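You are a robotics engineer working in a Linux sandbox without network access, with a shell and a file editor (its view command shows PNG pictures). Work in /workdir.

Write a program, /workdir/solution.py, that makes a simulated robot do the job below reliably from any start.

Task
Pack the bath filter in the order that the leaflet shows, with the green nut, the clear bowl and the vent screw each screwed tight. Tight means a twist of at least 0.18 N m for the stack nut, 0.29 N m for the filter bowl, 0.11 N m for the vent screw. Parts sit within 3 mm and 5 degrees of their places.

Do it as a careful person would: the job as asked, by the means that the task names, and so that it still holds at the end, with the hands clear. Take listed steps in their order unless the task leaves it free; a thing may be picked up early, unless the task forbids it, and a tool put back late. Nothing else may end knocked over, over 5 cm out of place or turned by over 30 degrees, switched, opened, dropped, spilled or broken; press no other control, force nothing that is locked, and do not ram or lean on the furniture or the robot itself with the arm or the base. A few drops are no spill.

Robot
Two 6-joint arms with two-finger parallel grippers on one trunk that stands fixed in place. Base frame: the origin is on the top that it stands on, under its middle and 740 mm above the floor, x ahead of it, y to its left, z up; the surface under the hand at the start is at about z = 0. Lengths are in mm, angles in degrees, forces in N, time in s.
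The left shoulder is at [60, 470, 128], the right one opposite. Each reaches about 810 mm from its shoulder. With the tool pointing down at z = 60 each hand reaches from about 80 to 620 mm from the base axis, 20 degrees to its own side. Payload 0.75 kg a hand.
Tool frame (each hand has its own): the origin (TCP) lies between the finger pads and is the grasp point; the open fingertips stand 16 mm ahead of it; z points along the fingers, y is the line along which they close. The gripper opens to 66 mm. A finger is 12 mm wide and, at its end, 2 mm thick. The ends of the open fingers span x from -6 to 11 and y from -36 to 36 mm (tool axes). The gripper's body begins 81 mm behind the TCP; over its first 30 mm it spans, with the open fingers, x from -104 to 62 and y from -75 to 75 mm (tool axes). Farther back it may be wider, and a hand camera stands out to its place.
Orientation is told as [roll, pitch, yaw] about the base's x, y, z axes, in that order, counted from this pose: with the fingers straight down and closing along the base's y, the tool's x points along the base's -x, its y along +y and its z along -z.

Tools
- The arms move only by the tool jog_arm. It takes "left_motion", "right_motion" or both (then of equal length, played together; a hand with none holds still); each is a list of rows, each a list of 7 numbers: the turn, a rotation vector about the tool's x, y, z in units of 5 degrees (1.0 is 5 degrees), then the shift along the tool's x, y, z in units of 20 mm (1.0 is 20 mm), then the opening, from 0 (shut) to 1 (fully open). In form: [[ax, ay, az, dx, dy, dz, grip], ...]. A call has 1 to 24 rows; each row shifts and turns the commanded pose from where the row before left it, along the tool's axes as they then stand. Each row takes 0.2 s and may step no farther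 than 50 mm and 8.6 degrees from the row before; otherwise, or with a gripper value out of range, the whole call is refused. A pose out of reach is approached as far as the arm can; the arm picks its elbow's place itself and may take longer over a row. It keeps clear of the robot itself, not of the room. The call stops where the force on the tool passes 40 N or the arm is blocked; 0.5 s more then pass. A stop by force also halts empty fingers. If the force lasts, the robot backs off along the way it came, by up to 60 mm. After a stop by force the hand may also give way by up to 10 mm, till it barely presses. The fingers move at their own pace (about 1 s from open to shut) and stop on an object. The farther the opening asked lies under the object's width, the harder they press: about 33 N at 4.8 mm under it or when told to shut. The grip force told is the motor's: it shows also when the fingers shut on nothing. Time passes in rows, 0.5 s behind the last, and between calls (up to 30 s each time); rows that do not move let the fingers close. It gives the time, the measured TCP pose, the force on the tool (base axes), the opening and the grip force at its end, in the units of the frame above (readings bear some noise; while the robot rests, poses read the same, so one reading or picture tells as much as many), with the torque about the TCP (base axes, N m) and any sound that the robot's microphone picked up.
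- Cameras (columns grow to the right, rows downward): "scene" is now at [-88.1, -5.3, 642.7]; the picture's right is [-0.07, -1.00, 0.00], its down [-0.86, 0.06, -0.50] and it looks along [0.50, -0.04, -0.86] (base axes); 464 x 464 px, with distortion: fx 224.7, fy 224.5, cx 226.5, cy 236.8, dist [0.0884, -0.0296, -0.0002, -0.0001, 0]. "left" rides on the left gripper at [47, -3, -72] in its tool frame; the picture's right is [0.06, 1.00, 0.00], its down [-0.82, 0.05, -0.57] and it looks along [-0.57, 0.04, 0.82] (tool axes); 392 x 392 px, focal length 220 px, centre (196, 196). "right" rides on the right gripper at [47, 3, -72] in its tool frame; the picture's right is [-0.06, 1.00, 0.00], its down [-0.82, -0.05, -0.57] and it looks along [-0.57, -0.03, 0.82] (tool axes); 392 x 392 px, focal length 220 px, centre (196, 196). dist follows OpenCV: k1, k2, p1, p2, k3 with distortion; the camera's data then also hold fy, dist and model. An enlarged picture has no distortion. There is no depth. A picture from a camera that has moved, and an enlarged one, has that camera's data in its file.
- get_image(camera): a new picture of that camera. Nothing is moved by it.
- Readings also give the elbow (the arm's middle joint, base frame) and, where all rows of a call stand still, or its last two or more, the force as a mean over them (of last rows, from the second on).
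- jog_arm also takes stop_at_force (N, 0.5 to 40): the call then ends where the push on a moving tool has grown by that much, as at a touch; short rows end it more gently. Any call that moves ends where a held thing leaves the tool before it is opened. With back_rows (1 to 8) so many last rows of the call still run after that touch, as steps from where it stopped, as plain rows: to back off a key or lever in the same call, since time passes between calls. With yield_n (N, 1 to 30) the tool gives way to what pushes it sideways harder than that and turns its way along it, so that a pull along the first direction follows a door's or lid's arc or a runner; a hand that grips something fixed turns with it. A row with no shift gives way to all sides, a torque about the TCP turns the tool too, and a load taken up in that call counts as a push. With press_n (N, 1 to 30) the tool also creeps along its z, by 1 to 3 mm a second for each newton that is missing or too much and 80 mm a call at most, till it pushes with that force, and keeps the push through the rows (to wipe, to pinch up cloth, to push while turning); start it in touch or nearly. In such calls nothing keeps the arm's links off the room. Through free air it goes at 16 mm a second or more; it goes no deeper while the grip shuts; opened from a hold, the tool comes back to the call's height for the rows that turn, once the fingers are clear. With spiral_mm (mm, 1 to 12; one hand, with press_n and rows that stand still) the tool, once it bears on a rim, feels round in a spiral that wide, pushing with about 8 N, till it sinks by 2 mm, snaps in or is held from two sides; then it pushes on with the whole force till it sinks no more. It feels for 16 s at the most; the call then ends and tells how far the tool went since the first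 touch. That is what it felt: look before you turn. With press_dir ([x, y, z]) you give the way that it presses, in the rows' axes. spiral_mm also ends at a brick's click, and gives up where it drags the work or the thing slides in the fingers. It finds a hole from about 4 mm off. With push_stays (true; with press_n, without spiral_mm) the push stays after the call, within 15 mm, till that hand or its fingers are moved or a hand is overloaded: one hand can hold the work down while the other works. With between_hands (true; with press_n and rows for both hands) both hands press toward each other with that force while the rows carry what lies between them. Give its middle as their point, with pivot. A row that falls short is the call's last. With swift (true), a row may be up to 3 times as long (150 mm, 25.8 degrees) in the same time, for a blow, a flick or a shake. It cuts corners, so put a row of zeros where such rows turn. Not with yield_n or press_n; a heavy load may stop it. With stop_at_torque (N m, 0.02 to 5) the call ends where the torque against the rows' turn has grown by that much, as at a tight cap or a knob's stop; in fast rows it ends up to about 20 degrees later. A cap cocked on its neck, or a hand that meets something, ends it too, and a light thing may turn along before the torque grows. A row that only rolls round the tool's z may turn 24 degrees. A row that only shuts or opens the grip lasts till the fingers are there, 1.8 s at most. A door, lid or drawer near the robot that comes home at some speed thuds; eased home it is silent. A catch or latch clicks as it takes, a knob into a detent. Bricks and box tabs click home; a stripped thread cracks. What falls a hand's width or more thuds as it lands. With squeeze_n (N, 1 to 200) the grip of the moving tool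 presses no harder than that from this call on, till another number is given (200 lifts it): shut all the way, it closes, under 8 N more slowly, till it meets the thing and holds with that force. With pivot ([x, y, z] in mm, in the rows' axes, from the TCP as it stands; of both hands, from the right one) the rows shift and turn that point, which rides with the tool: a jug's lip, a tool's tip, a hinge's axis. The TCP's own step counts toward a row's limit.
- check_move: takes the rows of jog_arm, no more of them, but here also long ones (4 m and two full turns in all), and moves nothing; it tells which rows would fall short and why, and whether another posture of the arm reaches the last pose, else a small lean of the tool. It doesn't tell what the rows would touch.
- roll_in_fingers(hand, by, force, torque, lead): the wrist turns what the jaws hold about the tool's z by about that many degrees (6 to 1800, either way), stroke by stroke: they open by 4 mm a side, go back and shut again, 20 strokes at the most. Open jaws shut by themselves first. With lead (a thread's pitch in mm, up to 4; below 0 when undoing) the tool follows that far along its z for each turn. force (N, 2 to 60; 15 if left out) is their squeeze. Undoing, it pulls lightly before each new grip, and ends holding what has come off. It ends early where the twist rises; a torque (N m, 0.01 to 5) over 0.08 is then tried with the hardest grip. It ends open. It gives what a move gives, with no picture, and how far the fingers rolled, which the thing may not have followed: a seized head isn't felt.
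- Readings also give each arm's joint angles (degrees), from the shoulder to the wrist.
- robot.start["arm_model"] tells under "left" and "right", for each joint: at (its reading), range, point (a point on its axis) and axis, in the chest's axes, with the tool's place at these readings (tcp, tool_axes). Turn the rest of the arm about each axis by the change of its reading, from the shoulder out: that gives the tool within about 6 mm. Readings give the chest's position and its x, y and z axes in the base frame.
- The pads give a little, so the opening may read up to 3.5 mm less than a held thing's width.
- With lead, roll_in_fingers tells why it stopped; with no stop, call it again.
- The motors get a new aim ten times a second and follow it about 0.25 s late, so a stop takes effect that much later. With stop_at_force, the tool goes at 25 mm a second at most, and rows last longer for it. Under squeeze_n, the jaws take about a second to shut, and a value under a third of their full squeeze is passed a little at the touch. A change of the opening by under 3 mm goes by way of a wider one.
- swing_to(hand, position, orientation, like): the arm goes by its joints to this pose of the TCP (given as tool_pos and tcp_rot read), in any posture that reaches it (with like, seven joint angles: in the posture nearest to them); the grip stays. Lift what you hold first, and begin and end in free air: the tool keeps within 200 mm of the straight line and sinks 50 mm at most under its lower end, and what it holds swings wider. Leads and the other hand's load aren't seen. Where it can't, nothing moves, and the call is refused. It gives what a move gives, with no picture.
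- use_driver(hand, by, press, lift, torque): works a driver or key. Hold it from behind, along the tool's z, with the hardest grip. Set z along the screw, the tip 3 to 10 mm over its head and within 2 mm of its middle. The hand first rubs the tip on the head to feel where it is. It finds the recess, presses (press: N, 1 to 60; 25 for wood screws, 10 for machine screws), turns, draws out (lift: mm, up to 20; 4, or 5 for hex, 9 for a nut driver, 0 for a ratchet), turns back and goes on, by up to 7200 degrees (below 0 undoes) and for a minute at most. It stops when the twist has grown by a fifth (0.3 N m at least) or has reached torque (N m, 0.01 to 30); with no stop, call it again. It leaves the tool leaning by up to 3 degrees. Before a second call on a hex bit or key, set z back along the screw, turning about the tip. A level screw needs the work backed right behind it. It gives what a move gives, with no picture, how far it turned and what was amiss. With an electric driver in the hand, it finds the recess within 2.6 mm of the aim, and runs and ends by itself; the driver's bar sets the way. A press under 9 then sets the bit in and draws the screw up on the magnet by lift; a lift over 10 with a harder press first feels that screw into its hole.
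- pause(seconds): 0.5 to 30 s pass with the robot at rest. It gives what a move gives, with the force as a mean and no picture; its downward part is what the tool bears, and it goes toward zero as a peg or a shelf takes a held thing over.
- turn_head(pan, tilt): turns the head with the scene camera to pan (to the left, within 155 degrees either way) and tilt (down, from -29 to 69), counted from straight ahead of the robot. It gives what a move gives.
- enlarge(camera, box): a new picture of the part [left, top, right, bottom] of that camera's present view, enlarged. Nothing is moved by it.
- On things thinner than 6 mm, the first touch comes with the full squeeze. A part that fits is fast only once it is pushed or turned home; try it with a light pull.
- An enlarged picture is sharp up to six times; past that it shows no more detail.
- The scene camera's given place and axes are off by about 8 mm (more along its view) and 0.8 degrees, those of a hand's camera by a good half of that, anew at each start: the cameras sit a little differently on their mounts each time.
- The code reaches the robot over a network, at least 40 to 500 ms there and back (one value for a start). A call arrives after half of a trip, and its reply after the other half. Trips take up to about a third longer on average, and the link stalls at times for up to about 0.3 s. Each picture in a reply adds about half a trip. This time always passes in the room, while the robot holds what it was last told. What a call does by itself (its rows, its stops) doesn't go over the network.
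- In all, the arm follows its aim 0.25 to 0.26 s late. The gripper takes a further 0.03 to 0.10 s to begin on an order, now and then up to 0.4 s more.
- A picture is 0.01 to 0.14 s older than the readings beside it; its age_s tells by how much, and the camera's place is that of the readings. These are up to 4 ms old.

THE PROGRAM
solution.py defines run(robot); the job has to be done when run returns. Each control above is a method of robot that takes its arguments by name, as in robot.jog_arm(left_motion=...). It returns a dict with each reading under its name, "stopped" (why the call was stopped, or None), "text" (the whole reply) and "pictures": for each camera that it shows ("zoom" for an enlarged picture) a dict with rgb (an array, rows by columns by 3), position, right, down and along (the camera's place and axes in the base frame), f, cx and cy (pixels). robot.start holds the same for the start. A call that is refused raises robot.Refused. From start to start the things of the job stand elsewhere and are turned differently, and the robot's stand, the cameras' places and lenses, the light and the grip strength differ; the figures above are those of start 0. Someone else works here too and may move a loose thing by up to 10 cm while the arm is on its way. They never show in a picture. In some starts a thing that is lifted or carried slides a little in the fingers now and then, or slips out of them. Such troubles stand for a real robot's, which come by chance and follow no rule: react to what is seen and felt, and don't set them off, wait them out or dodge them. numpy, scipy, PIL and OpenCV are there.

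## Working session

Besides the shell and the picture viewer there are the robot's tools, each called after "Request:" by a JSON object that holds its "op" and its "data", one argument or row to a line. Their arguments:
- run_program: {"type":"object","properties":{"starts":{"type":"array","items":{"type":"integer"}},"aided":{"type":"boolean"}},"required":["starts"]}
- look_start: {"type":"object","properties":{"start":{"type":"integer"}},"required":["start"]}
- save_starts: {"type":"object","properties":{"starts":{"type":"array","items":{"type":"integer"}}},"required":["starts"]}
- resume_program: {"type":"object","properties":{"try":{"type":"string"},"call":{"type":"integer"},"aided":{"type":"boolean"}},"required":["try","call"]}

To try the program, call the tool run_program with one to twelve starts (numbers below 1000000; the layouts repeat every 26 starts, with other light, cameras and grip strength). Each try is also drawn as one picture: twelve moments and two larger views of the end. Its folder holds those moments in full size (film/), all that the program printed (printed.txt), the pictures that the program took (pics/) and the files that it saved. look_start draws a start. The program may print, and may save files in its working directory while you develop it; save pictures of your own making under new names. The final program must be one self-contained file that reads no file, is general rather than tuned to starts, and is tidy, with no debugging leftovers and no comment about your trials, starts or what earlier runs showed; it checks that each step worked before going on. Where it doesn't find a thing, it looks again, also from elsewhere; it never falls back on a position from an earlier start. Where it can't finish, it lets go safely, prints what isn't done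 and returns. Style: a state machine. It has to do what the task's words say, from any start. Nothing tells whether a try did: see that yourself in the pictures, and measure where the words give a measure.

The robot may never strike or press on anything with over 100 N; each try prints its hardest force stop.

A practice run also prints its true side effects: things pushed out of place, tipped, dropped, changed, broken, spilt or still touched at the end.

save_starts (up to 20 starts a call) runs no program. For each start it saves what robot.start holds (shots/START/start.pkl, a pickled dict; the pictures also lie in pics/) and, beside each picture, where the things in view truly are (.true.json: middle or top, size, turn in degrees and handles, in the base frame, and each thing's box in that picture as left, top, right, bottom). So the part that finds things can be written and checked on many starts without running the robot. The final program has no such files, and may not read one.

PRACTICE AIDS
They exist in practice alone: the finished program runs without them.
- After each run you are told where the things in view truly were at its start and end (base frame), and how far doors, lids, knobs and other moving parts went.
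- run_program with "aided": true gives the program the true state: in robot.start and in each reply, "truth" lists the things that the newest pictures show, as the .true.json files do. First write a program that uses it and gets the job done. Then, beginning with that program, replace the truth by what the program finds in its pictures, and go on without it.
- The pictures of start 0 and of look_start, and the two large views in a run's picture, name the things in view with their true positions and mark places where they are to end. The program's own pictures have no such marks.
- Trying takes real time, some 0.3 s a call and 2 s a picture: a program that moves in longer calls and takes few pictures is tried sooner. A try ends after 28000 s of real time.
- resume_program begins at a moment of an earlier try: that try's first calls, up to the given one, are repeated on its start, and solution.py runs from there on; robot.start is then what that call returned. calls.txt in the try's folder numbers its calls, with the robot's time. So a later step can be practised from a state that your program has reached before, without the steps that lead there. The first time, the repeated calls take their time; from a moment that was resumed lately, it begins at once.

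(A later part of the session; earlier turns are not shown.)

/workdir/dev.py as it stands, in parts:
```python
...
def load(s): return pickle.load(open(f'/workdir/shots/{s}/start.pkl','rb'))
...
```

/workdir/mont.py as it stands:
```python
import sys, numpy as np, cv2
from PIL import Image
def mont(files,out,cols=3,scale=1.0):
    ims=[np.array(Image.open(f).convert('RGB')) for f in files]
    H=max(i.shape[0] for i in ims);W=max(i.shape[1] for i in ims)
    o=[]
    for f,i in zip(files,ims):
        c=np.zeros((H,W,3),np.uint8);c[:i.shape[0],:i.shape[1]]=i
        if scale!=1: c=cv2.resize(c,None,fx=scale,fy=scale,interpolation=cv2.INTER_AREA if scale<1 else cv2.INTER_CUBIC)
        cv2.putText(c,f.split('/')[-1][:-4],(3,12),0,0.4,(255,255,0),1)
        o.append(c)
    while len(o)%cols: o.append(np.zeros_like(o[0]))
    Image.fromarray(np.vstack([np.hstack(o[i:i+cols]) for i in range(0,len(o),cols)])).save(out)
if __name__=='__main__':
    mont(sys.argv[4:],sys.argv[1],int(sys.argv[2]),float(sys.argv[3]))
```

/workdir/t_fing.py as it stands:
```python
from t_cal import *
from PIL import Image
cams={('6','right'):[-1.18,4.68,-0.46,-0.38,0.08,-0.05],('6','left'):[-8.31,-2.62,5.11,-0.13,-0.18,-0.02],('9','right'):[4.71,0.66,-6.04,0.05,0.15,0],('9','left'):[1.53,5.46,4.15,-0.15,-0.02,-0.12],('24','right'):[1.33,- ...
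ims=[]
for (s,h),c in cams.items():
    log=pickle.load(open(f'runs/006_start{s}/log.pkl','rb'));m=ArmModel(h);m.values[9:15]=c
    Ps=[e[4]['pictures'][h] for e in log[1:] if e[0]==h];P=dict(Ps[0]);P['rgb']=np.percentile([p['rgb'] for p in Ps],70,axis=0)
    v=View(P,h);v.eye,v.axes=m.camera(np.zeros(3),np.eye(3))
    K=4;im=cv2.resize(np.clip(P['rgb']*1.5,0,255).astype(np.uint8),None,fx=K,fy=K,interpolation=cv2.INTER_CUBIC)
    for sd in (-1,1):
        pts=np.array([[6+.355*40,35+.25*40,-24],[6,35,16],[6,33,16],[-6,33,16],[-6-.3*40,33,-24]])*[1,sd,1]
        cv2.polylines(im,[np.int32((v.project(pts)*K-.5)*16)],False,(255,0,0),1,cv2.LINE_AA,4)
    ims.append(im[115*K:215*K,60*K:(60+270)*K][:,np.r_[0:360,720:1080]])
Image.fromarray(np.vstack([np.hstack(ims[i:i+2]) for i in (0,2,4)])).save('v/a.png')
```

```bash
cd /workdir; cat src/b_vision.py
```

```text
# ---------------------------------------------------------------------------- the parts


@dataclass(frozen=True)
class Shape:
    """A round part; `low` and `high` are the heights of its body as it lies loose."""
    radius: float
    low: float
    high: float
    count: int = 1

    @property
    def half(self):
        return (self.high - self.low) / 2

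    @property
    def middle(self):
        return (self.high + self.low) / 2


SHAPES = {
    "seal ring": Shape(29, 12, 16),
    "grid disc": Shape(21, 0, 8, 5),
    "felt pad": Shape(21, 0, 8, 3),
    "carbon pad": Shape(21, 0, 8, 2),
    "press disc": Shape(21, 0, 8),
    "stack nut": Shape(13.9, 0, 14),
    "vent screw": Shape(11.9, 7, 21),
}
RING_BORE = 24.0

# The part of the bench on which the things of the job may lie.
BENCH_X = (-10.0, 620.0)
BENCH_Y = (-560.0, 320.0)

# ---------------------------------------------------------------------------- pictures

# A finger's outline in the tool frame: x, y beyond the pad, z.
FINGER = np.array([[x, y, z] for z, xs, ys in ((16, (-6, 6), (0, 2.5)), (-55, (-31, 31), (0, 22)))
                   for x in xs for y in ys], float)


class View:
    """One picture, with colours relative to the bench's, and the camera that took it."""

    def __init__(self, picture, camera, arm=None):
        self.camera = camera
        self.rgb = picture["rgb"].astype(np.float32)
        self.size = self.rgb.shape[0]
        self.focal = np.array([picture["f"], picture.get("fy", picture["f"])])
        self.centre = np.array([picture["cx"], picture["cy"]])
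        self.dist = picture.get("dist")
        self.told = (np.array(picture["position"], float),
                     np.array([picture[k] for k in ("right", "down", "along")], float).T)
        self.eye, self.axes = self.told
        self.joints = None if arm is None else arm.joints_of_camera(*self.told)
        self.opening = None if arm is None else arm.opening
        self.tool = None
        self.colour = None
        self.cues = {}

    def local(self, points):
        return (points - self.eye) @ self.axes

    def project(self, points):
        c = self.local(points)
        xy = c[..., :2] / np.maximum(c[..., 2:], 1e-3)
        if self.dist is not None:
            r2 = np.minimum((xy ** 2).sum(-1, keepdims=True), 3.0)
            xy = xy * (1 + self.dist[0] * r2 + self.dist[1] * r2 ** 2)
        return xy * self.focal + self.centre

    def pixels_per_mm(self, point):
        return self.focal[0] / max(self.local(point)[2], 1.0)

    def inside(self, uv, margin=2):
        return (uv.min(-1) > margin) & (uv.max(-1) < self.size - margin)

    @staticmethod
    def sample(image, uv):
        uv = (np.clip(uv, -10, 5000) - 0.5).astype(np.float32)
        flat = uv if uv.ndim == 3 else uv.reshape(1, -1, 2)
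        out = cv2.remap(image, flat[..., 0], flat[..., 1], cv2.INTER_LINEAR, borderMode=cv2.BORDER_REPLICATE)
        return out.reshape(uv.shape[:-1] + image.shape[2:])

    def finger_mask(self, margin):
        """1 where this camera's own fingers are, grown by `margin` mm."""
        mask = np.zeros((self.size, self.size), np.uint8)
        if self.tool is not None:
            p, axes = self.tool
            for side in (-1, 1):
                corners = p + ((FINGER + [0, self.opening / 2, 0]) * [1, side, 1]) @ axes.T
                hull = cv2.convexHull(np.clip(self.project(corners), -3e4, 3e4).astype(np.int32))
                cv2.fillConvexPoly(mask, hull, 1)
            grow = int(margin * self.pixels_per_mm(p))
            mask = (cv2.distanceTransform(1 - mask, cv2.DIST_L2, 3) <= grow).astype(np.uint8)
        return mask

    def bench_colour(self):
        """The bench's colour in this picture, or None where too little of it shows."""
        grid = np.stack(np.meshgrid(np.arange(80, 500, 5.0), np.arange(-400, 250, 5.0), [0.0]), -1).reshape(-1, 3)
        uv = self.project(grid)
        values = self.sample(self.rgb, uv[self.inside(uv)]) if self.inside(uv).sum() > 300 else np.zeros((0, 3))
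        values = values[(values.mean(1) > 65) & (np.ptp(values, axis=1) < 0.22 * values.mean(1))]
        return np.median(values, axis=0) if len(values) > 250 else None

    def balance(self, bench):
        self.colour = cv2.GaussianBlur(self.rgb, (0, 0), 0.7) / bench.astype(np.float32)
        self.cues = {}

    def cue(self, kind):
        """How much each pixel has the colour of that kind of part: about 1 on it, 0 on the bench."""
        if kind not in self.cues:
            r, g, b = np.moveaxis(self.colour, 2, 0)
            light = (r + g + b) / 3
            scale = light + 0.15
            rules = {
                "grid disc": lambda: (b - r) / scale / 0.62,
                "felt pad": lambda: (self.colour.min(2) - 1) / 0.33,
                "carbon pad": lambda: (1 - self.colour.max(2)) / 0.6,
                "press disc": lambda: (g - b - 0.3 * np.abs(r - 1.3 * g)) / scale / 0.65,
                "stack nut": lambda: (g - np.maximum(r, b)) / scale / 0.32,
                "vent screw": lambda: (r - g - 1.5 * np.abs(g - b)) / scale / 0.8,
                "seal ring": lambda: (r - g - np.abs(g - b)) / scale / 0.27,
            }
            self.cues[kind] = np.clip(rules[kind](), -1.5, 1.5).astype(np.float32)
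        return self.cues[kind]


@dataclass
class Outline:
    """Points of a model's edges, the edges' directions, and the way from the thing outward."""
    points: np.ndarray
    along: np.ndarray
    outward: np.ndarray

    def __add__(self, other):
        return Outline(*(np.vstack(pair) for pair in zip(self.fields(), other.fields())))

    def __getitem__(self, chosen):
        return Outline(*(values[chosen] for values in self.fields()))

    def fields(self):
        return self.points, self.along, self.outward


def circle(radius, z, count=48):
    a = (np.arange(count) + 0.5) * 2 * np.pi / count
    out = np.stack([np.cos(a), np.sin(a), 0 * a], -1)
    return Outline(radius * out + [0, 0, z], np.cross(UP, out), out)


def facing(outline, eye):
    return ((eye - outline.points) * outline.outward).sum(1) > 0


def flanks(radius, low, high, eye, count=8):
    """The two lines along which an upright cylinder on the z axis ends, as seen from `eye`."""
    spread = np.degrees(np.arccos(min(radius / max(norm(eye[:2]), 1e-6), 1.0)))
    out = np.repeat([about_z(bearing(eye) + side * spread)[:, 0] for side in (-1, 1)], count, axis=0)
    heights = np.tile(np.linspace(low, high, count), 2)
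    return Outline(radius * out + heights[:, None] * UP, np.tile(UP, (2 * count, 1)), out)


def part_outline(kind, eye):
    """The edges at which a part's colour ends, in its own frame, as seen from `eye`."""
    shape = SHAPES[kind]
    top, bottom = circle(shape.radius, shape.half), circle(shape.radius, -shape.half)
    if kind == "felt pad":
        return top
    near = facing(top, eye)
    outline = top[~near] + bottom[near]
    if shape.half > 5 and norm(eye[:2]) > 0.35 * eye[2]:
        outline += flanks(shape.radius, -0.6 * shape.half, 0.6 * shape.half, eye, 4)
    if kind == "seal ring":
        bore = circle(RING_BORE, shape.half)[near] + circle(RING_BORE, -shape.half)[~near]
        outline += Outline(bore.points, bore.along, -bore.outward)
    return outline


def trace(view, image, points, along, outward, reach, signed=True):
    """Looks across each projected edge for the place where `image` falls most steeply.

    Gives the places found, the directions looked in, and the height of the step there.
    """
    uv = view.project(points)
    tangent = view.project(points + 0.05 * along) - uv
    normal = unit(tangent[:, ::-1] * [1, -1] + 1e-12)
    normal *= np.where(((view.project(points + 0.05 * outward) - uv) * normal).sum(1) < 0, -1, 1)[:, None]
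    step = 0.5
    offsets = step * np.arange(-np.ceil(reach / step) - 4, np.ceil(reach / step) + 5)
    profile = view.sample(image, uv[:, None] + offsets[None, :, None] * normal[:, None])
    blur = max(1.5, 0.25 * reach)
    slope = -ndimage.gaussian_filter1d(profile, blur, axis=1, order=1, mode="nearest")
    slope = slope if signed else norm(slope.reshape(len(uv), len(offsets), -1))
    favoured = slope * np.exp(-0.4 * (offsets / reach) ** 2)
    rows, best = np.arange(len(uv)), favoured[:, 3:-3].argmax(1) + 3
    before, peak, after = (slope[rows, best + k] for k in (-1, 0, 1))
    shift = np.clip(0.5 * (before - after) / np.minimum(before - 2 * peak + after, -1e-6), -1, 1)
    return uv + (offsets[best] + step * shift)[:, None] * normal, normal, peak * 2.5 * np.hypot(blur, 2.0)


def solve(residual, x, prior, scale, rounds=4):
    """A few robust Gauss-Newton steps; `prior` gives each unknown's spread about zero."""
    for _ in range(rounds):
        r = residual(x)
        jacobian = np.stack([(residual(x + 0.01 * e) - r) / 0.01 for e in np.eye(len(x))], 1)
        weight = 1 / (1 + (r / scale) ** 2) / scale ** 2
        normal = jacobian.T @ (weight[:, None] * jacobian) + np.diag(1 / prior ** 2)
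        x = x - np.linalg.solve(normal, jacobian.T @ (weight * r) + x / prior ** 2)
    return x


@dataclass
class Fit:
    """A part's middle and axis as found in one picture, with the share of its outline seen and matched."""
    kind: str
    centre: np.ndarray
    axis: np.ndarray
    visible: float
    support: float


def fit_part(view, kind, centre, axis=UP, reach=4.0, spread=(8.0, 8.0, 8.0), tilt=0.01, hidden=None):
    """Moves a part's outline onto the edges in a picture, starting `reach` mm off at most."""
    frame = turn(unit(np.cross(UP, axis) + 1e-12) * angle_between(UP, axis))
    prior = np.r_[spread, tilt, tilt]
    x = np.zeros(5)

    def pose(x):
        return centre + x[:3], turn([x[3], x[4], 0]) @ frame

    ppm = view.pixels_per_mm(centre)
    fine = max(1.3, 0.3 * ppm)
    for span in np.geomspace(max(reach * ppm, fine), fine, 4):
        origin, axes = pose(x)
        outline = part_outline(kind, (view.eye - origin) @ axes)
        total = len(outline.points)
        if total < 10:
            return None
        uv = view.project(origin + outline.points @ axes.T)
        shown = view.inside(uv)
        if hidden is not None:
            shown &= view.sample(hidden, uv) == 0
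        if shown.sum() < 10:
            return None
        outline = outline[shown]
        found, normal, height = trace(view, view.cue(kind), origin + outline.points @ axes.T,
                                      outline.along @ axes.T, outline.outward @ axes.T, span)
        strong = height > 0.22
        if strong.sum() < 8:
            return None

        def misfit(x):
            origin, axes = pose(x)
            return ((view.project(origin + outline.points[strong] @ axes.T) - found[strong]) * normal[strong]).sum(1)

        x = solve(misfit, x, prior, 0.35 * span, 3)
    origin, axes = pose(x)
    return Fit(kind, origin, axes[:, 2], shown.sum() / total, (np.abs(misfit(x)) < 0.6 * fine).sum() / shown.sum())


def from_above(view, image, z, xs, ys):
    """The picture laid on the level plane at height z, and where it is valid."""
    grid = np.stack(np.meshgrid(xs, ys, [z], indexing="ij"), -1)[:, :, 0]
    uv = view.project(grid)
    rays = grid - view.eye
    valid = view.inside(uv) & (-rays[..., 2] > 0.3 * norm(rays)) & (view.local(grid)[..., 2] < view.focal[0] / 0.42)
    valid &= view.sample(view.finger_mask(3.0), uv) == 0
    return view.sample(image, uv), valid


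def masked_mean(image, valid, kernel):
    """Mean of the valid pixels under the kernel, and their share of it."""
    kernel = kernel.astype(np.float32) / kernel.sum()
    share = cv2.filter2D(valid.astype(np.float32), -1, kernel, borderType=cv2.BORDER_CONSTANT)
    total = cv2.filter2D(np.where(valid, image, 0).astype(np.float32), -1, kernel, borderType=cv2.BORDER_CONSTANT)
    return total / np.maximum(share, 0.05), share


def find_parts(view, kinds=SHAPES, around=None, within=None):
    """The loose parts that a picture shows lying on the bench."""
    cell = 2.0
    xs, ys = np.arange(*BENCH_X, cell), np.arange(*BENCH_Y, cell)
    if around is not None:
        xs, ys = (np.arange(c - within - 40, c + within + 40, cell) for c in around[:2])
    distance = cell * np.hypot(*np.mgrid[-22:23, -22:23])
    hidden = view.finger_mask(2.0)
    found = []
    for kind in kinds:
        shape = SHAPES[kind]
        z = shape.high if kind == "felt pad" else shape.middle
        cue, valid = from_above(view, np.clip(view.cue(kind), -0.3, 1.1), z, xs, ys)
        inner = RING_BORE if kind == "seal ring" else 0
        body, share = masked_mean(cue, valid, (distance >= inner) & (distance < shape.radius - 0.5))
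        rim, _ = masked_mean(cue, valid, (distance > shape.radius + 3) & (distance < shape.radius + 10))
        score = np.where((share > 0.55) & (body > 0.42), body - np.maximum(rim, -0.1), 0)
        peaks = np.argwhere((score > 0.3) & (score == ndimage.maximum_filter(score, 15)))
        for i, j in sorted(peaks, key=lambda ij: -score[tuple(ij)])[:12]:
            guess = np.array([xs[i], ys[j], shape.middle])
            loose = 0.06 * norm(guess - view.eye)
            fit = fit_part(view, kind, guess, spread=(loose,) * 3, hidden=hidden)
            if fit and fit.visible > 0.55 and fit.support > 0.6 and norm(fit.centre - guess) < 2 * loose:
                found.append(fit)
    return found


def on_level(eye, point, z):
    """Where the ray from the eye through the point meets the level z."""
    return eye + (point - eye) * (z - eye[2]) / (point[2] - eye[2])
```

```bash
cd /workdir; cat src/c_calib.py; cat dev.py; cat t_cal.py; cat t_head.py
```

```text
# ---------------------------------------------------------------------------- calibration


class ArmModel:
    """How an arm's true pose differs from the read one, and where its camera truly sits."""

    # Joint offsets, give of the three pitch joints per N m, shift and turn of the camera, shift of the foot.
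    SPREAD = np.r_[0.8, 0.5, 0.6, 3.0, 3.0, 3.0, 0.04, 0.1, 0.25, 6.0, 6.0, 6.0, 0.3, 0.3, 0.3, 9.0, 2.5, 2.5]

    def __init__(self, hand):
        self.hand = hand
        side = 1 if hand == "right" else -1
        along, right = unit(np.array([-0.5741, -0.0343 * side, 0.8181])), np.array([-0.0597 * side, 0.9982, 0])
        down = unit(np.cross(along, right))
        self.mount = np.array([47.5, 2.87 * side, -71.5]), np.stack([np.cross(down, along), down, along], 1)
        self.values = np.zeros(len(self.SPREAD))

    def joint_error(self, q, values=None):
        values = self.values if values is None else values
        error = values[:6].copy()
        error[[1, 2, 4]] += values[6:9] * gravity_load(self.hand, q)[[1, 2, 4]]
        return error

    def true_pose(self, q, values=None):
        values = self.values if values is None else values
        p, axes = forward(self.hand, q + self.joint_error(q, values))
        return p + values[15:], axes

    def joints_for(self, p, axes):
        """The read joint angles at which the tool truly has this pose."""
        q = inverse(self.hand, p - self.values[15:], axes)
        return q - self.joint_error(q - self.values[:6])

    def camera(self, p, axes, values=None):
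        values = self.values if values is None else values
        return p + axes @ (self.mount[0] + values[9:12]), axes @ turn(values[12:15]) @ self.mount[1]

    def place(self, view, values=None):
        view.tool = self.true_pose(view.joints, values)
        view.eye, view.axes = self.camera(*view.tool, values)


class SceneModel:
    """How the scene camera's true place differs from the told one."""

    SPREAD = np.r_[8.0, 8.0, 10.0, 0.8, 0.8, 0.8]

    def __init__(self):
        self.values = np.zeros(6)

    def place(self, view, values=None):
        values = self.values if values is None else values
        view.eye, view.axes = view.told[0] + view.told[1] @ values[:3], view.told[1] @ turn(values[3:])


@dataclass(eq=False)
class Sighting:
    """A part's middle in the frame of the camera that saw it."""
    view: View
    kind: str
    local: np.ndarray
    quality: float

    def spot(self):
        return on_level(self.view.eye, self.view.eye + self.view.axes @ self.local, SHAPES[self.kind].middle)


@dataclass(eq=False)
class Part:
    kind: str
    centre: np.ndarray
    sightings: list = field(default_factory=list)


def sight(view, **where):
    return [Sighting(view, fit.kind, view.local(fit.centre), fit.visible * fit.support)
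            for fit in find_parts(view, **where)]


def adjust(models, parts):
    """Fits the cameras' errors and the parts' places to all sightings together."""
    parts = [part for part in parts if len({s.view for s in part.sightings}) > 1]
    pairs = [(i, s) for i, part in enumerate(parts) for s in part.sightings]
    views = list({s.view: None for _, s in pairs})
    which_part = np.array([i for i, _ in pairs])
    which_view = np.array([views.index(s.view) for _, s in pairs])
    seen = np.array([s.local for _, s in pairs])
    ray = unit(seen)
    across = unit(np.cross(ray, [0, 1, 0]))
    sigma = np.array([(0.12 + 0.3 / s.view.focal[0] * s.local[2]) / s.quality ** 2
                      * (3 if s.kind == "seal ring" else 1) for _, s in pairs])
    whiten = np.stack([across, np.cross(ray, across), ray * (sigma / (0.08 * norm(seen)))[:, None]], 1)
    whiten /= sigma[:, None, None]
    ends = np.cumsum([0] + [len(m.values) for m in models.values()])
    spans = {name: slice(a, b) for name, a, b in zip(models, ends, ends[1:])}
    spread = np.concatenate([m.SPREAD for m in models.values()])
    heights = np.array([[SHAPES[part.kind].middle] for part in parts])
    placed = {}

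    def residual(x):
        for name, model in models.items():
            if not np.array_equal(placed.get(name), x[spans[name]]):
                placed[name] = x[spans[name]].copy()
                for view in views:
                    if view.camera == name:
                        model.place(view, placed[name])
        centres = np.hstack([x[ends[-1]:].reshape(-1, 2), heights])[which_part]
        eyes, axes = np.array([v.eye for v in views])[which_view], np.array([v.axes for v in views])[which_view]
        error = np.einsum("nij,nj->ni", whiten, np.einsum("ni,nij->nj", centres - eyes, axes) - seen)
        size = np.maximum(norm(error), 1e-6)
        tempered = error * (np.sqrt(4 * np.log1p(size ** 2 / 4)) / size)[:, None]
        return np.r_[tempered.ravel(), x[:ends[-1]] / spread]

    start = np.concatenate([m.values for m in models.values()] + [part.centre[:2] for part in parts])
    result = least_squares(residual, start, method="trf", max_nfev=25, diff_step=None)
    for name, model in models.items():
        model.values = result.x[spans[name]]
    for part, xy, z in zip(parts, result.x[ends[-1]:].reshape(-1, 2), heights):
        part.centre = np.r_[xy, z]
    return norm(residual(result.x)[:3 * len(pairs)].reshape(-1, 3))


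def common_shift(sightings, parts):
    """The shift that lays most of one picture's sightings on known parts."""
    gaps = np.array([(part.centre - s.spot())[:2] for s in sightings for part in parts if part.kind == s.kind]
                    or np.zeros((0, 2)))
    gaps = gaps[norm(gaps) < 70]
    if not len(gaps):
        return np.zeros(3)
    close = norm(gaps[:, None] - gaps[None]) < 14
    return np.r_[gaps[close[np.argmax(close.sum(1) - norm(gaps) / 100)]].mean(0), 0]


def gather(sightings, parts, gate, shift=0.0, add=True):
    """Adds each sighting to the nearest part of its kind, or makes a new part of it."""
    for s in sightings:
        spot = s.spot() + shift
        near = min((p for p in parts if p.kind == s.kind), key=lambda p: norm(p.centre - spot), default=None)
        if near and norm(near.centre - spot) < gate:
            near.sightings.append(s)
        elif add:
            parts.append(Part(s.kind, spot, [s]))


def calibrate(models, views):
    """Calibrates all cameras from pictures of the loose parts; gives these and the typical misfit."""
    parts = []
    for view in views:
        models[view.camera].place(view)
        if view.camera == "scene":
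            gather(sight(view), parts, 15)
    for view in views:
        if view.camera != "scene":
            sightings = sight(view)
            gather(sightings, parts, 22, common_shift(sightings, parts), add=False)
    adjust(models, parts)
    sightings = []
    for view in views:
        models[view.camera].place(view)
        sightings += sight(view)
    sightings.sort(key=lambda s: -s.quality)
    for gate in (15, 8):
        parts = []
        gather(sightings, parts, gate)
        misfit = adjust(models, parts)
        for view in views:
            models[view.camera].place(view)
    return parts, misfit
import pickle, json, numpy as np, cv2, glob
from PIL import Image
def load(s): return pickle.load(open(f'/workdir/shots/{s}/start.pkl','rb'))
def truth(s,c='scene'): return json.load(open(f'/workdir/shots/{s}/pics/000_{c}.true.json'))['things']
def pic(path):
    p=json.load(open(path[:-4]+'.json'))
    for k in ('position','right','down','along','dist'):
        if k in p: p[k]=np.array(p[k],float)
    p['rgb']=np.array(Image.open(path).convert('RGB'))
    return p
def proj(p,X):
    X=np.asarray(X,float)
    R=np.array([p['right'],p['down'],p['along']])
    c=(X-p['position'])@R.T
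    x=c[...,0]/c[...,2];y=c[...,1]/c[...,2]
    if 'dist' in p:
        k1,k2,p1,p2,k3=p['dist'];r2=x*x+y*y
        g=1+k1*r2+k2*r2*r2+k3*r2**3
        x,y=x*g+2*p1*x*y+p2*(r2+2*x*x),y*g+p1*(r2+2*y*y)+2*p2*x*y
    return np.stack([p['f']*x+p['cx'],p.get('fy',p['f'])*y+p['cy']],-1)
def ray(p,u,v):
    x=(u-p['cx'])/p['f'];y=(v-p['cy'])/p.get('fy',p['f'])
    if 'dist' in p:
        x,y=cv2.undistortPoints(np.array([[[x,y]]],float),np.eye(3),np.array(p['dist']))[0,0]
    d=x*p['right']+y*p['down']+p['along']
    return d/np.linalg.norm(d)
def onplane(p,u,v,z):
    d=ray(p,u,v); return p['position']+d*(z-p['position'][2])/d[2]
def top(p,x0,x1,y0,y1,z=0,s=1.0):
    xs=np.arange(x1,x0,-s);ys=np.arange(y1,y0,-s)
    X,Y=np.meshgrid(xs,ys,indexing='ij')
    uv=proj(p,np.stack([X,Y,np.full_like(X,z)],-1)).astype(np.float32)
    return cv2.remap(p['rgb'],uv[...,0],uv[...,1],cv2.INTER_CUBIC)
import sys,time,pickle
exec(''.join(open(f'src/{f}.py').read() for f in ('a_geometry','b_vision','c_calib')))
import dev,kin
np.set_printoptions(suppress=True,linewidth=180,precision=2)
class FakeArm:
    opening=66
    def __init__(s,m): s.m=m
    def joints_of_camera(s,eye,axes):
        R=axes@s.m.mount[1].T; return inverse(s.m.hand,eye-R@s.m.mount[0],R)
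def getviews(run,n=18):
    log=pickle.load(open(run+'/log.pkl','rb'))
    models={'scene':SceneModel(),'right':ArmModel('right'),'left':ArmModel('left')}
    views=[View(log[0][1]['pictures']['scene'],'scene')]
    views[0].focal=views[0].focal
    for h in HANDS: views+=[View(e[4]['pictures'][h],h,FakeArm(models[h])) for e in log[1:] if e[0]==h][:n]
    for v in views:
        models[v.camera].place(v);c=v.bench_colour()
        v.balance(c if c is not None else last);last=c if c is not None else last
    P=log[0][1]['pictures']['scene']
    return models,views,log[0][1]['truth']
if __name__=='__main__':
  for run in sys.argv[1:]:
    models,views,T=getviews(run);t=time.time()
    T=[x for x in T if x['name'] in SHAPES]
    import builtins
    _s=sight
    def sight(view,**k):
        if view.camera=='scene':
            rng=np.random.default_rng(0)
            return [Sighting(view,x['name'],view.local(at_height(np.array(x['centre'])+[8,-5,0],SHAPES[x['name']].middle)),0.5) for x in T]
        return _s(view,**k)
    parts,mis=calibrate(models,views);sight=_s
    print(run,'time',round(time.time()-t,1),'misfit',np.percentile(mis,[50,90,99]),len(mis))
    for k,m in models.items(): print(k,m.values)
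    for p in parts:
        e=min(((p.centre-x['centre'])[:2] for x in T if x['name']==p.kind),key=norm)
        print(f'   {p.kind[:6]} {len(p.sightings)} {np.mean([s.quality for s in p.sightings]):.2f}',e if norm(e)<10 else ('FALSE',p.centre.round()),end=';')
    print()
    pickle.dump((models,views,parts),open(run+'/cal.pkl','wb'))
from t_cal import *
from PIL import Image
import pickle
# start 6 zooms with calibrated cameras
vals={'right':[-0.68,-0.4,0.1,2.12,2.28,-1.41,0.04,0.01,0.13,-1.18,4.68,-0.46,-0.38,0.08,-0.05,8.65,-1.59,-0.32],'left':[-0.08,-0.28,0.64,-0.1,-1.67,-1.06,0.01,-0.2,0.24,-8.31,-2.62,5.11,-0.13,-0.18,-0.02,-6.95,0.37,-2.15]}
M={h:ArmModel(h) for h in HANDS}
for h in HANDS: M[h].values=np.array(vals[h])
def hv(P,h):
    v=View(P,h,FakeArm(M[h]));M[h].place(v);return v
def ray(v,u): return unit(v.axes@np.r_[(np.array(u)-v.centre)/v.focal,1])
def tri(*obs):
    A=sum(np.eye(3)-np.outer(ray(v,u),ray(v,u)) for v,u in obs);b=sum((np.eye(3)-np.outer(ray(v,u),ray(v,u)))@v.eye for v,u in obs);return np.linalg.solve(A,b)
log=pickle.load(open('runs/006_start6/log.pkl','rb'))
HV=[hv(e[4]['pictures'][e[0]],e[0]) for e in log[1:]]
Z=hv(dev.pic('runs/007_start6/pics/012_zoom.png'),'left');B=hv(dev.pic('runs/007_start6/pics/024_zoom.png'),'right')
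def draw(v,lines,K=3,c=None,half=None):
    im=cv2.resize(np.clip(v.rgb*1.2,0,255).astype(np.uint8),None,fx=K,fy=K,interpolation=cv2.INTER_CUBIC)
    for L in lines:
        for u in v.project(np.array(L,float))*K-.5: cv2.circle(im,tuple(np.int32(u*16)),12,(255,0,0),-1,cv2.LINE_AA,4)
    if c is not None:
        u=np.clip(v.project(np.array(c,float))*K,half,v.size*K-half).astype(int);im=im[u[1]-half[1]:u[1]+half[1],u[0]-half[0]:u[0]+half[0]]
    return im
if __name__=='__main__':
    cx,cy=360,0
    def sq(z): return [[cx+a,cy+b,z] for t in np.linspace(-45,45,19) for a,b in ((t,45),(t,-45),(45,t),(-45,t))]
    L=[sq(0),sq(35),circle(23,35).points+[cx,cy,0],circle(23,50).points+[cx,cy,0],circle(4,50,12).points+[cx,cy,0],circle(4,155,12).points+[cx,cy,0]]
    b=np.array([349,-249,0]);LB=[circle(28,0).points+b,circle(28,14).points+b,circle(28,124).points+b,circle(9,130,20).points+b]
    ims=[draw(Z,L,3,[360,0,80],np.array([330,440])),draw(HV[19],L,4,[360,0,60],np.array([300,440])),draw(B,LB,3,b+[0,0,65],np.array([200,440]))]
    Image.fromarray(np.hstack(ims)).save('v/a.png')
```

View /workdir/start0/pics/000_scene.png

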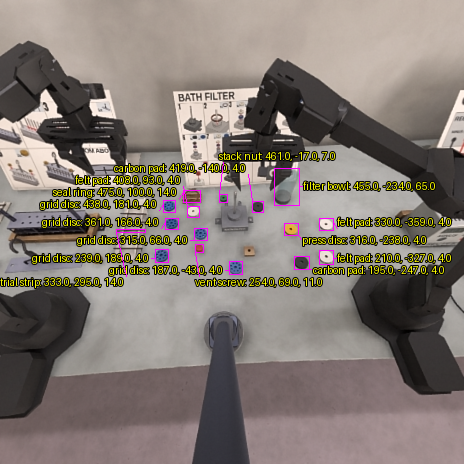

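```bash
cd /workdir; cat exp5.py; cat kin.py; ls runs/007_start6 runs/007_start6/pics; ls v
```

```text
np.set_printoptions(suppress=True,linewidth=200,precision=2)
def run(robot):
    h='right';f=open('out.txt','w')
    for w,d,tail in (([0,0,.3],[0,0,0],0),([0,0,1.5],[0,0,0],0),([0,0,.01],[0,3,0],0),([0,.2,0],[0,3,0],0),([0,0,1.],[0,3,0],0),([0,0,0],[3,0,0],0),([0,0,0],[0,0,-3],0),([0,0,0],[0,0,3],0),([.7,.7,.7],[3,3,-3],0),([.7,.7,.7],[3,3,-3],1)):
        p=np.array([320,-200,220.]);R=aim(h,p,15,0);w=np.array(w,float);d=np.array(d,float)
        robot.swing_to(hand=h,position=list(p),orientation=list(R2rpy(R)));E=[]
        for i in range(16):
            rows=[list(w/5)+list(d/20)+[1]];p=p+R@d;R=R@rv(w)
            if tail: rows.append([0,0,0,0,.01,0,1]);p=p+R[:,1]*.2
            r=robot.jog_arm(right_motion=rows)
            pm,Rm=pose(h,r);E.append(np.r_[R.T@(pm-p),logr(R.T@Rm)])
        E=np.array(E)[3:];print(w,d,tail,'sd of diffs',np.diff(E,axis=0).std(0)/2**.5,'mean',E.mean(0),file=f)
    f.close()
import numpy as np
from scipy.spatial.transform import Rotation as Rot
R0=np.diag([-1.,1,-1])
def rv(w): return Rot.from_rotvec(np.radians(w)).as_matrix()
def logr(R): return np.degrees(Rot.from_matrix(R).as_rotvec())
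def Rz(a): return rv([0,0,a])
def Ry(a): return rv([0,a,0])
def Rx(a): return rv([a,0,0])
def rpy2R(r): return Rot.from_euler('xyz',r,degrees=True).as_matrix()@R0
def R2rpy(R): return Rot.from_matrix(R@R0).as_euler('xyz',degrees=True)
SH={'left':np.array([60.,470,128]),'right':np.array([60.,-470,128])}
def q6(h,q7):
    s=-1 if h=='left' else 1
    return np.array([s*q7[0],q7[1],q7[3],s*q7[4],q7[5],s*q7[6]])
def fk(h,q,full=False):
    R1=Rz(q[0]);R2=R1@Ry(q[1]);e=SH[h]+R2@[60,0,300.]
    R3=R2@Ry(q[2]);w=e+R3@[0,0,300.];R4=R3@Rz(q[3]);R5=R4@Ry(q[4]);R6=R5@Rz(q[5])
    p=w+R6@[0,0,200.]
    if full: return p,R6,[SH[h],SH[h],e,w,w,w],[R1[:,2],R1[:,1],R2[:,1],R3[:,2],R4[:,1],R5[:,2]]
    return p,R6
def ik(h,p,R):
    w=p-R[:,2]*200-SH[h];r=np.hypot(w[0],w[1]);d=np.linalg.norm(w);a=np.hypot(60,300)
    c=(d*d-a*a-300**2)/(2*a*300)
    if abs(c)>1: return None
    g=np.arccos(c);off=np.degrees(np.arctan2(60,300))
    up=np.degrees(np.arctan2(r,w[2])-np.arctan2(300*np.sin(g),a+300*np.cos(g)))
    q=[np.degrees(np.arctan2(w[1],w[0])),up-off,np.degrees(g)+off]
    M=(Rz(q[0])@Ry(q[1]+q[2])).T@R
    return np.array(q+list(Rot.from_matrix(M).as_euler('ZYZ',degrees=True)))
def pose(h,r): return np.array(r[h+'_tool_pos']),rpy2R(r[h+'_tcp_rot'])
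def aim(h,p,tilt=0,roll=0):
    az=np.degrees(np.arctan2(p[1]-SH[h][1],p[0]-SH[h][0]))
    return Rz(az)@Ry(-tilt)@R0@Rz(roll)
runs/007_start6:
calls.txt
film
film.png
log.pkl
pics
poses.pkl
printed.txt
solution.py

runs/007_start6/pics:
000_left.json
000_left.png
000_right.json
000_right.png
000_scene.json
000_scene.png
002_scene.json
002_scene.png
003_zoom.json
003_zoom.png
005_scene.json
005_scene.png
006_zoom.json
006_zoom.png
011_left.json
011_left.png
012_zoom.json
012_zoom.png
017_left.json
017_left.png
018_zoom.json
018_zoom.png
023_right.json
023_right.png
024_zoom.json
024_zoom.png
028_left.json
028_left.png
029_zoom.json
029_zoom.png
034_left.json
034_left.png
035_zoom.json
035_zoom.png
042_right.json
042_right.png
047_right.json
047_right.png
052_right.json
052_right.png
056_right.json
056_right.png
061_right.json
061_right.png
065_right.json
065_right.png
a.png
m0.png
m1.png
m2.png
```

View /workdir/runs/007_start6/pics/m0.png

```text
The path /workdir/runs/007_start6/pics/m0.png does not exist. Please provide a valid path.
```

View /workdir/runs/007_start6/pics/m1.png

```text
The path /workdir/runs/007_start6/pics/m1.png does not exist. Please provide a valid path.
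```

```bash
cd /workdir; ls runs/00{2,4,5}*/pics; cat exp3.py; cat exp2.py
```

```text
runs/002_start1/pics:
000_left.json
000_left.png
000_right.json
000_right.png
000_scene.json
000_scene.png

runs/004_start6/pics:
000_left.json
000_left.png
000_right.json
000_right.png
000_scene.json
000_scene.png
001_zoom.json
001_zoom.png
002_zoom.json
002_zoom.png
003_zoom.json
003_zoom.png
004_zoom.json
004_zoom.png
005_zoom.json
005_zoom.png
006_zoom.json
006_zoom.png
007_zoom.json
007_zoom.png
008_zoom.json
008_zoom.png
009_zoom.json
009_zoom.png

runs/005_start6/pics:
000_left.json
000_left.png
000_right.json
000_right.png
000_scene.json
000_scene.png
037_right.json
037_right.png
import pickle
def proj(p,X):
    c=(np.asarray(X,float)-p['position'])@np.array([p['right'],p['down'],p['along']]).T
    return np.array([p['f']*c[0]/c[2]+p['cx'],p['f']*c[1]/c[2]+p['cy']])
def run(robot):
    def sw(h,p,R): return robot.swing_to(hand=h,position=list(map(float,p)),orientation=list(R2rpy(R)))
    def zoom(c,X,half):
        P=robot.get_image(camera=c)['pictures'][c];u=proj(P,X);n=P['rgb'].shape[0]
        u=np.clip(u,half,n-half)
        return robot.enlarge(camera=c,box=[int(u[0]-half),int(u[1]-half),int(u[0]+half),int(u[1]+half)])
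    S=robot.start['pictures']['scene'];v=np.array(S['along'])
    # gripper seen along its y, then along its x
    p=S['position']+v*400+[0,50,0]
    z=np.array([0,1.,0]);y=v-z*(v@z);y/=np.linalg.norm(y);R=np.stack([np.cross(y,z),y,z],1)
    p=np.array([200,60,290.])
    y=p-[0,100,0]-S['position'];y[1]=0;y/=np.linalg.norm(y);R=np.stack([np.cross(y,z),y,z],1)
    for k in (0,90):
        sw('right',p,R@Rz(k)); zoom('scene',p-[0,75,0],70)
    sw('right',[300,-470,320],R0)
    # close views
    for X,tilt,d,half in (([350,0,100],35,150,110),([277,87,10],30,60,40),([349,-249,70],35,150,120),([475,150,14],25,60,70),([484,253,7],10,60,40)):
        h='left' if X[1]>-10 else 'right'
        X=np.array(X,float);R=aim(h,X,tilt);look=R@[-0.57,0,0.82]
        p=X-look*d
        sw(h,p+[0,0,max(0,230-p[2])],R);sw(h,p,R);zoom(h,X,half);sw(h,p+[0,0,max(0,230-p[2])],R)
    sw('left',[300,470,320],R0)
    # repeatability
    p=np.array([300,-40,210.]);R=aim('right',p,10);log=[('start',robot.start)]
    for d in ([30,0,0],[-30,0,0],[0,30,0],[0,-30,0],[0,0,30],[0,0,-25]):
        sw('right',p+d,R);sw('right',p,R);r=robot.pause(seconds=0.5);log.append(('right',p,R,r,robot.get_image(camera='right')))
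    pickle.dump(log,open('log.pkl','wb'))
import pickle
def run(robot):
    log=[]
    rng=np.random.default_rng(1)
    log.append(('start',robot.start))
    for h,sg in (('right',-1),('left',1)):
        n=0
        while n<18:
            p=np.array([rng.uniform(160,380),sg*rng.uniform(-20,260),rng.uniform(195,260)])
            R=aim(h,p,rng.uniform(-15,30),rng.uniform(-150,150))
            q=ik(h,p,R)
            if q is None or q[2]<30 or abs(q[4])>120: continue
            look=R@[-0.57,0,0.82]; c=p+R@[47,0,-72]; hit=c-look*c[2]/look[2]
            if not(120<hit[0]<480 and abs(hit[1])<260): continue
            try: r=robot.swing_to(hand=h,position=list(p),orientation=list(R2rpy(R)))
            except robot.Refused as e: print('refused',e); continue
            r=robot.pause(seconds=0.5)
            im=robot.get_image(camera=h)
            log.append((h,p,R,r,im)); n+=1
            print(h,p.round(1),R2rpy(R).round(1),r[h+'_tool_pos'],r[h+'_tcp_rot'],r[h+'_joint angles'],q.round(1))
        robot.swing_to(hand=h,position=[300,sg*470,320],orientation=[0,0,0])
    pickle.dump(log,open('log.pkl','wb'))
```

View /workdir/runs/007_start6/m0.png

```text
The path /workdir/runs/007_start6/m0.png does not exist. Please provide a valid path.
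```

View /workdir/runs/007_start6/m1.png

```text
The path /workdir/runs/007_start6/m1.png does not exist. Please provide a valid path.
```

```bash
cd /workdir; python3 mont.py v/a.png 3 1 runs/004_start6/pics/00[1-9]_zoom.png
```

```text
(no output)
```

View /workdir/v/a.png

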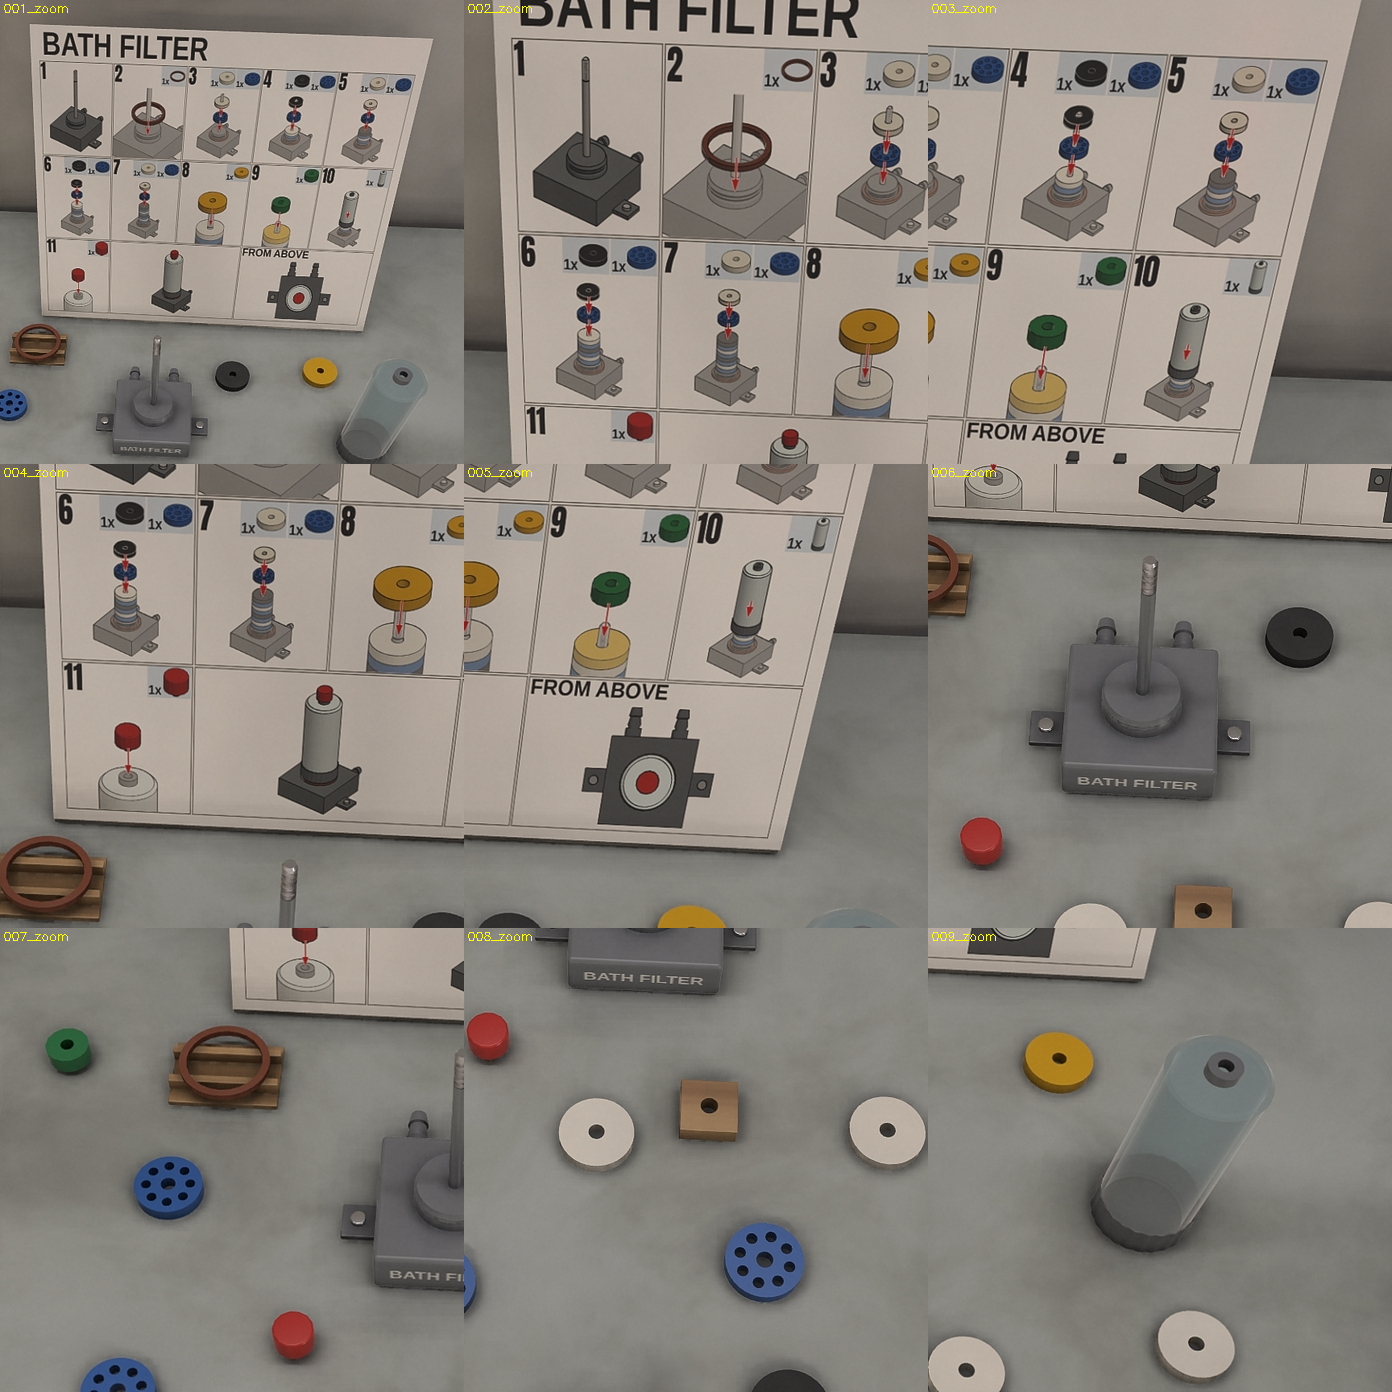

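```bash
cd /workdir; cat t_fing2.py; cat t_model.py | head -60; python3 - <<'E'
import dev,numpy as np
from PIL import Image
ims=[dev.load(s)['pictures']['scene']['rgb'][40:330] for s in range(26)]
for k in range(2):
    sub=ims[k*12:(k+1)*12]
    Image.fromarray(np.vstack([np.hstack(sub[i:i+4]) for i in range(0,12,4)])).save(f'v/s{k}.png')
s=dev.load(3);print({k:v for k,v in s.items() if k not in('pictures','text','arm_model')});print({k:v for k,v in s['pictures']['right'].items() if k!='rgb'})
E
```

```text
exec(open('t_fing.py').read().split('ims=[]')[0])
V=[]
for (s,h),c in cams.items():
    log=pickle.load(open(f'runs/006_start{s}/log.pkl','rb'));m=ArmModel(h);m.values[9:15]=c
    Ps=[e[4]['pictures'][h] for e in log[1:] if e[0]==h];P=dict(Ps[0]);P['rgb']=np.percentile([p['rgb'] for p in Ps],60,axis=0)
    v=View(P,h);v.eye,v.axes=m.camera(np.zeros(3),np.eye(3));v.img=-v.rgb.mean(2)/80;V.append(v)
def seg(a,b,out,n): 
    t=np.linspace(.15,.85,n)[:,None];a=np.array(a);b=np.array(b);return Outline(a+t*(b-a),np.tile(unit(b-a),(n,1)),np.tile(out,(n,1)))
def model(x):
    xa,xb,z,s1,t1,s2=x
    o=seg([xa,33,z],[xb,33,z],[0,-1,0],8)+seg([xb,33,z],[xb-s2*30,33,z-30],[-1,0,0],12)+seg([xa,34.5,z],[xa+s1*30,34.5+t1*30,z-30],[1,0,0],12)
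    return o+Outline(*(f*[1,-1,1] for f in o.fields()))
x=np.array([8.5,-1.5,16,.3,.25,.2])
for reach in (8,4,2,2):
    o=model(x);F=[trace(v,v.img,*o.fields(),reach) for v in V]
    f=lambda x:np.concatenate([((v.project(model(x).points)-u)*n).sum(1) for v,(u,n,_) in zip(V,F)])
    s=least_squares(f,x,loss='soft_l1');x=s.x;print(x.round(3),np.median(abs(s.fun)))
o=model(x)
for v,(u,n,_) in zip(V,F):
    s=least_squares(lambda d:((v.project(o.points-d)-u)*n).sum(1),np.zeros(3),loss='soft_l1');print(s.x,np.median(abs(s.fun)))
from t_cal import *
import os
def data(run):
    if os.path.exists(run+'/sight.pkl'): return pickle.load(open(run+'/sight.pkl','rb'))
    models,views,T=getviews(run);T=[x for x in T if x['name'] in SHAPES]
    parts=[Part(x['name'],at_height(x['centre'],SHAPES[x['name']].middle)) for x in T]
    for p in parts: p.sightings.append(Sighting(views[0],p.kind,views[0].local(p.centre),1.))
    for rep in range(2):
        for p in parts: p.sightings=p.sightings[:1]
        for v in views[1:]:
            models[v.camera].place(v);S=sight(v);gather(S,parts,15,common_shift(S,parts),add=False)
        adjust(models,parts)
    out=[(s.view.camera,views.index(s.view),s.view.joints,i,s.local,s.quality,s.kind) for i,p in enumerate(parts) for s in p.sightings[1:]]
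    D=(out,[at_height(x['centre'],SHAPES[x['name']].middle) for x in T]);pickle.dump(D,open(run+'/sight.pkl','wb'));return D
def fit(D,h,ext,show=False):
    out,L=D;S=[o for o in out if o[0]==h and o[5]>.8 and o[6]!='seal ring'];L=np.array(L)
    vs=sorted({o[1] for o in S});Q={o[1]:o[2] for o in S};wv=np.array([vs.index(o[1]) for o in S]);wp=np.array([o[3] for o in S]);seen=np.array([o[4] for o in S])
    G=[gravity_load(h,Q[v]) for v in vs];m=ArmModel(h)
    sizes={'base':3,'btilt':2,'links':3,'play':3,'gain':6,'focal':1,'twist':4,'wristoff':3,'roll':2,'sin':12,'tcpw':3}
    idx={};n=15
    for e in ext: idx[e]=slice(n,n+sizes[e]);n+=sizes[e]
    def res(x,raw=False):
        g=lambda k:x[idx[k]] if k in idx else np.zeros(sizes[k])
        E=[];A=[]
        for v,gl in zip(vs,G):
            q=Q[v].copy();dq=x[:6].copy();dq[[1,2,4]]+=x[6:9]*gl[[1,2,4]]
            R=forward(h,q)[1];tq=-R[2,1]
            dq[4]+=g('play')[0]*np.tanh(gl[4]/.03);dq[5]+=g('play')[1]*np.tanh(tq/.05)+g('play')[2]*tq
            dq+=g('gain')*q/100+g('sin')[:6]*np.sin(np.radians(q))+g('sin')[6:]*np.cos(np.radians(q))
            q=q+dq;tw=g('twist')
            up=turn([*g('btilt'),0])@about_z(q[0])@turn([tw[0],0,0])@about_y(q[1]);fo=up@turn([tw[1],0,tw[2]])@about_y(q[2]);ro=fo@about_z(q[3]);t5=ro@about_y(q[4])@turn([tw[3],0,0]);R=t5@about_z(q[5])
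            p=SHOULDER[h]+g('base')+up@(UPPER_ARM+[0,0,g('links')[0]])+fo@[g('links')[2],0,300+g('links')[1]]+t5@g('wristoff')+200*R[:,2]+about_z(q[0])@g('tcpw')
            e,a=m.camera(p,R,x[:15]);E.append(e);A.append(a)
        c=np.einsum('ni,nij->nj',(L+np.c_[x[n:].reshape(-1,2),np.zeros(len(L))])[wp]-np.array(E)[wv],np.array(A)[wv])
        d=(c[:,:2]/c[:,2:]*(1+g('focal')/100)-seen[:,:2]/seen[:,2:])*220
        if raw: return d,norm(c)/norm(seen)-1
        return np.r_[d.ravel()/.2,x[:15]/m.SPREAD/2,x[15:n]/8,x[n:]/.3]
    s=least_squares(res,np.zeros(n+2*len(L)),method='lm');s=least_squares(res,s.x,loss='soft_l1',max_nfev=30,x_scale='jac');d,r=res(s.x,True)
    if show: print('   ',s.x[:15],{k:s.x[i] for k,i in idx.items()},'range err %',(100*np.median(r)).round(2),(100*r.std()).round(2))
    if show: print('      per view',[round(float(np.median(norm(d[wv==k]))),1) for k in range(len(vs))])
    return round(float(np.median(norm(d))),2)
if __name__=='__main__':
  Ds=[data(r) for r in ('runs/006_start6','runs/006_start9','runs/006_start24')]
  for ext in eval(sys.argv[1]):
    print(ext,[fit(D,h,ext,len(sys.argv)>2) for D in Ds for h in HANDS],flush=True)
{'stopped': None, 'clock': 0.0, 'left_tool_pos': [303.5, 181.3, 278.7], 'left_tcp_rot': [0.7, 0.5, -0.2], 'left_contact_force': [-0.6, -0.3, -0.2], 'left_moment': [-0.03, -0.02, 0.02], 'left_width': 65.9, 'left_grip_force': 0.1, 'left_joint angles': [49.9, 5.1, 0.0, 73.9, 0.0, 101.9, 49.6], 'left_elbow': [114.9, 403.9, 422.0], 'right_tool_pos': [286.0, -43.3, 277.3], 'right_tcp_rot': [-0.9, 0.4, 0.3], 'right_contact_force': [1.8, -0.1, 1.1], 'right_moment': [-0.02, 0.02, -0.01], 'right_width': 65.9, 'right_grip_force': 0.1, 'right_joint angles': [62.1, 34.4, 0.0, 28.7, 0.0, 117.9, 61.7], 'right_elbow': [161.9, -277.0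, 342.0], 'chest position': [0.0, 0.1, 128.0], 'chest axes': [[1.0, -0.0002, 0.0], [0.0002, 1.0, 0.0], [0.0, 0.0, 1.0]], 'head pan, tilt': [-4.3, 59.8]}
{'position': array([239.3, -38.6, 348.6]), 'right': array([ 0.0538,  0.9984, -0.018 ]), 'down': array([ 0.8222, -0.0341,  0.5682]), 'along': array([ 0.5667, -0.0454, -0.8227]), 'f': 220.2, 'cx': 196.0, 'cy': 196.0, 'age_s': 0.044}
```

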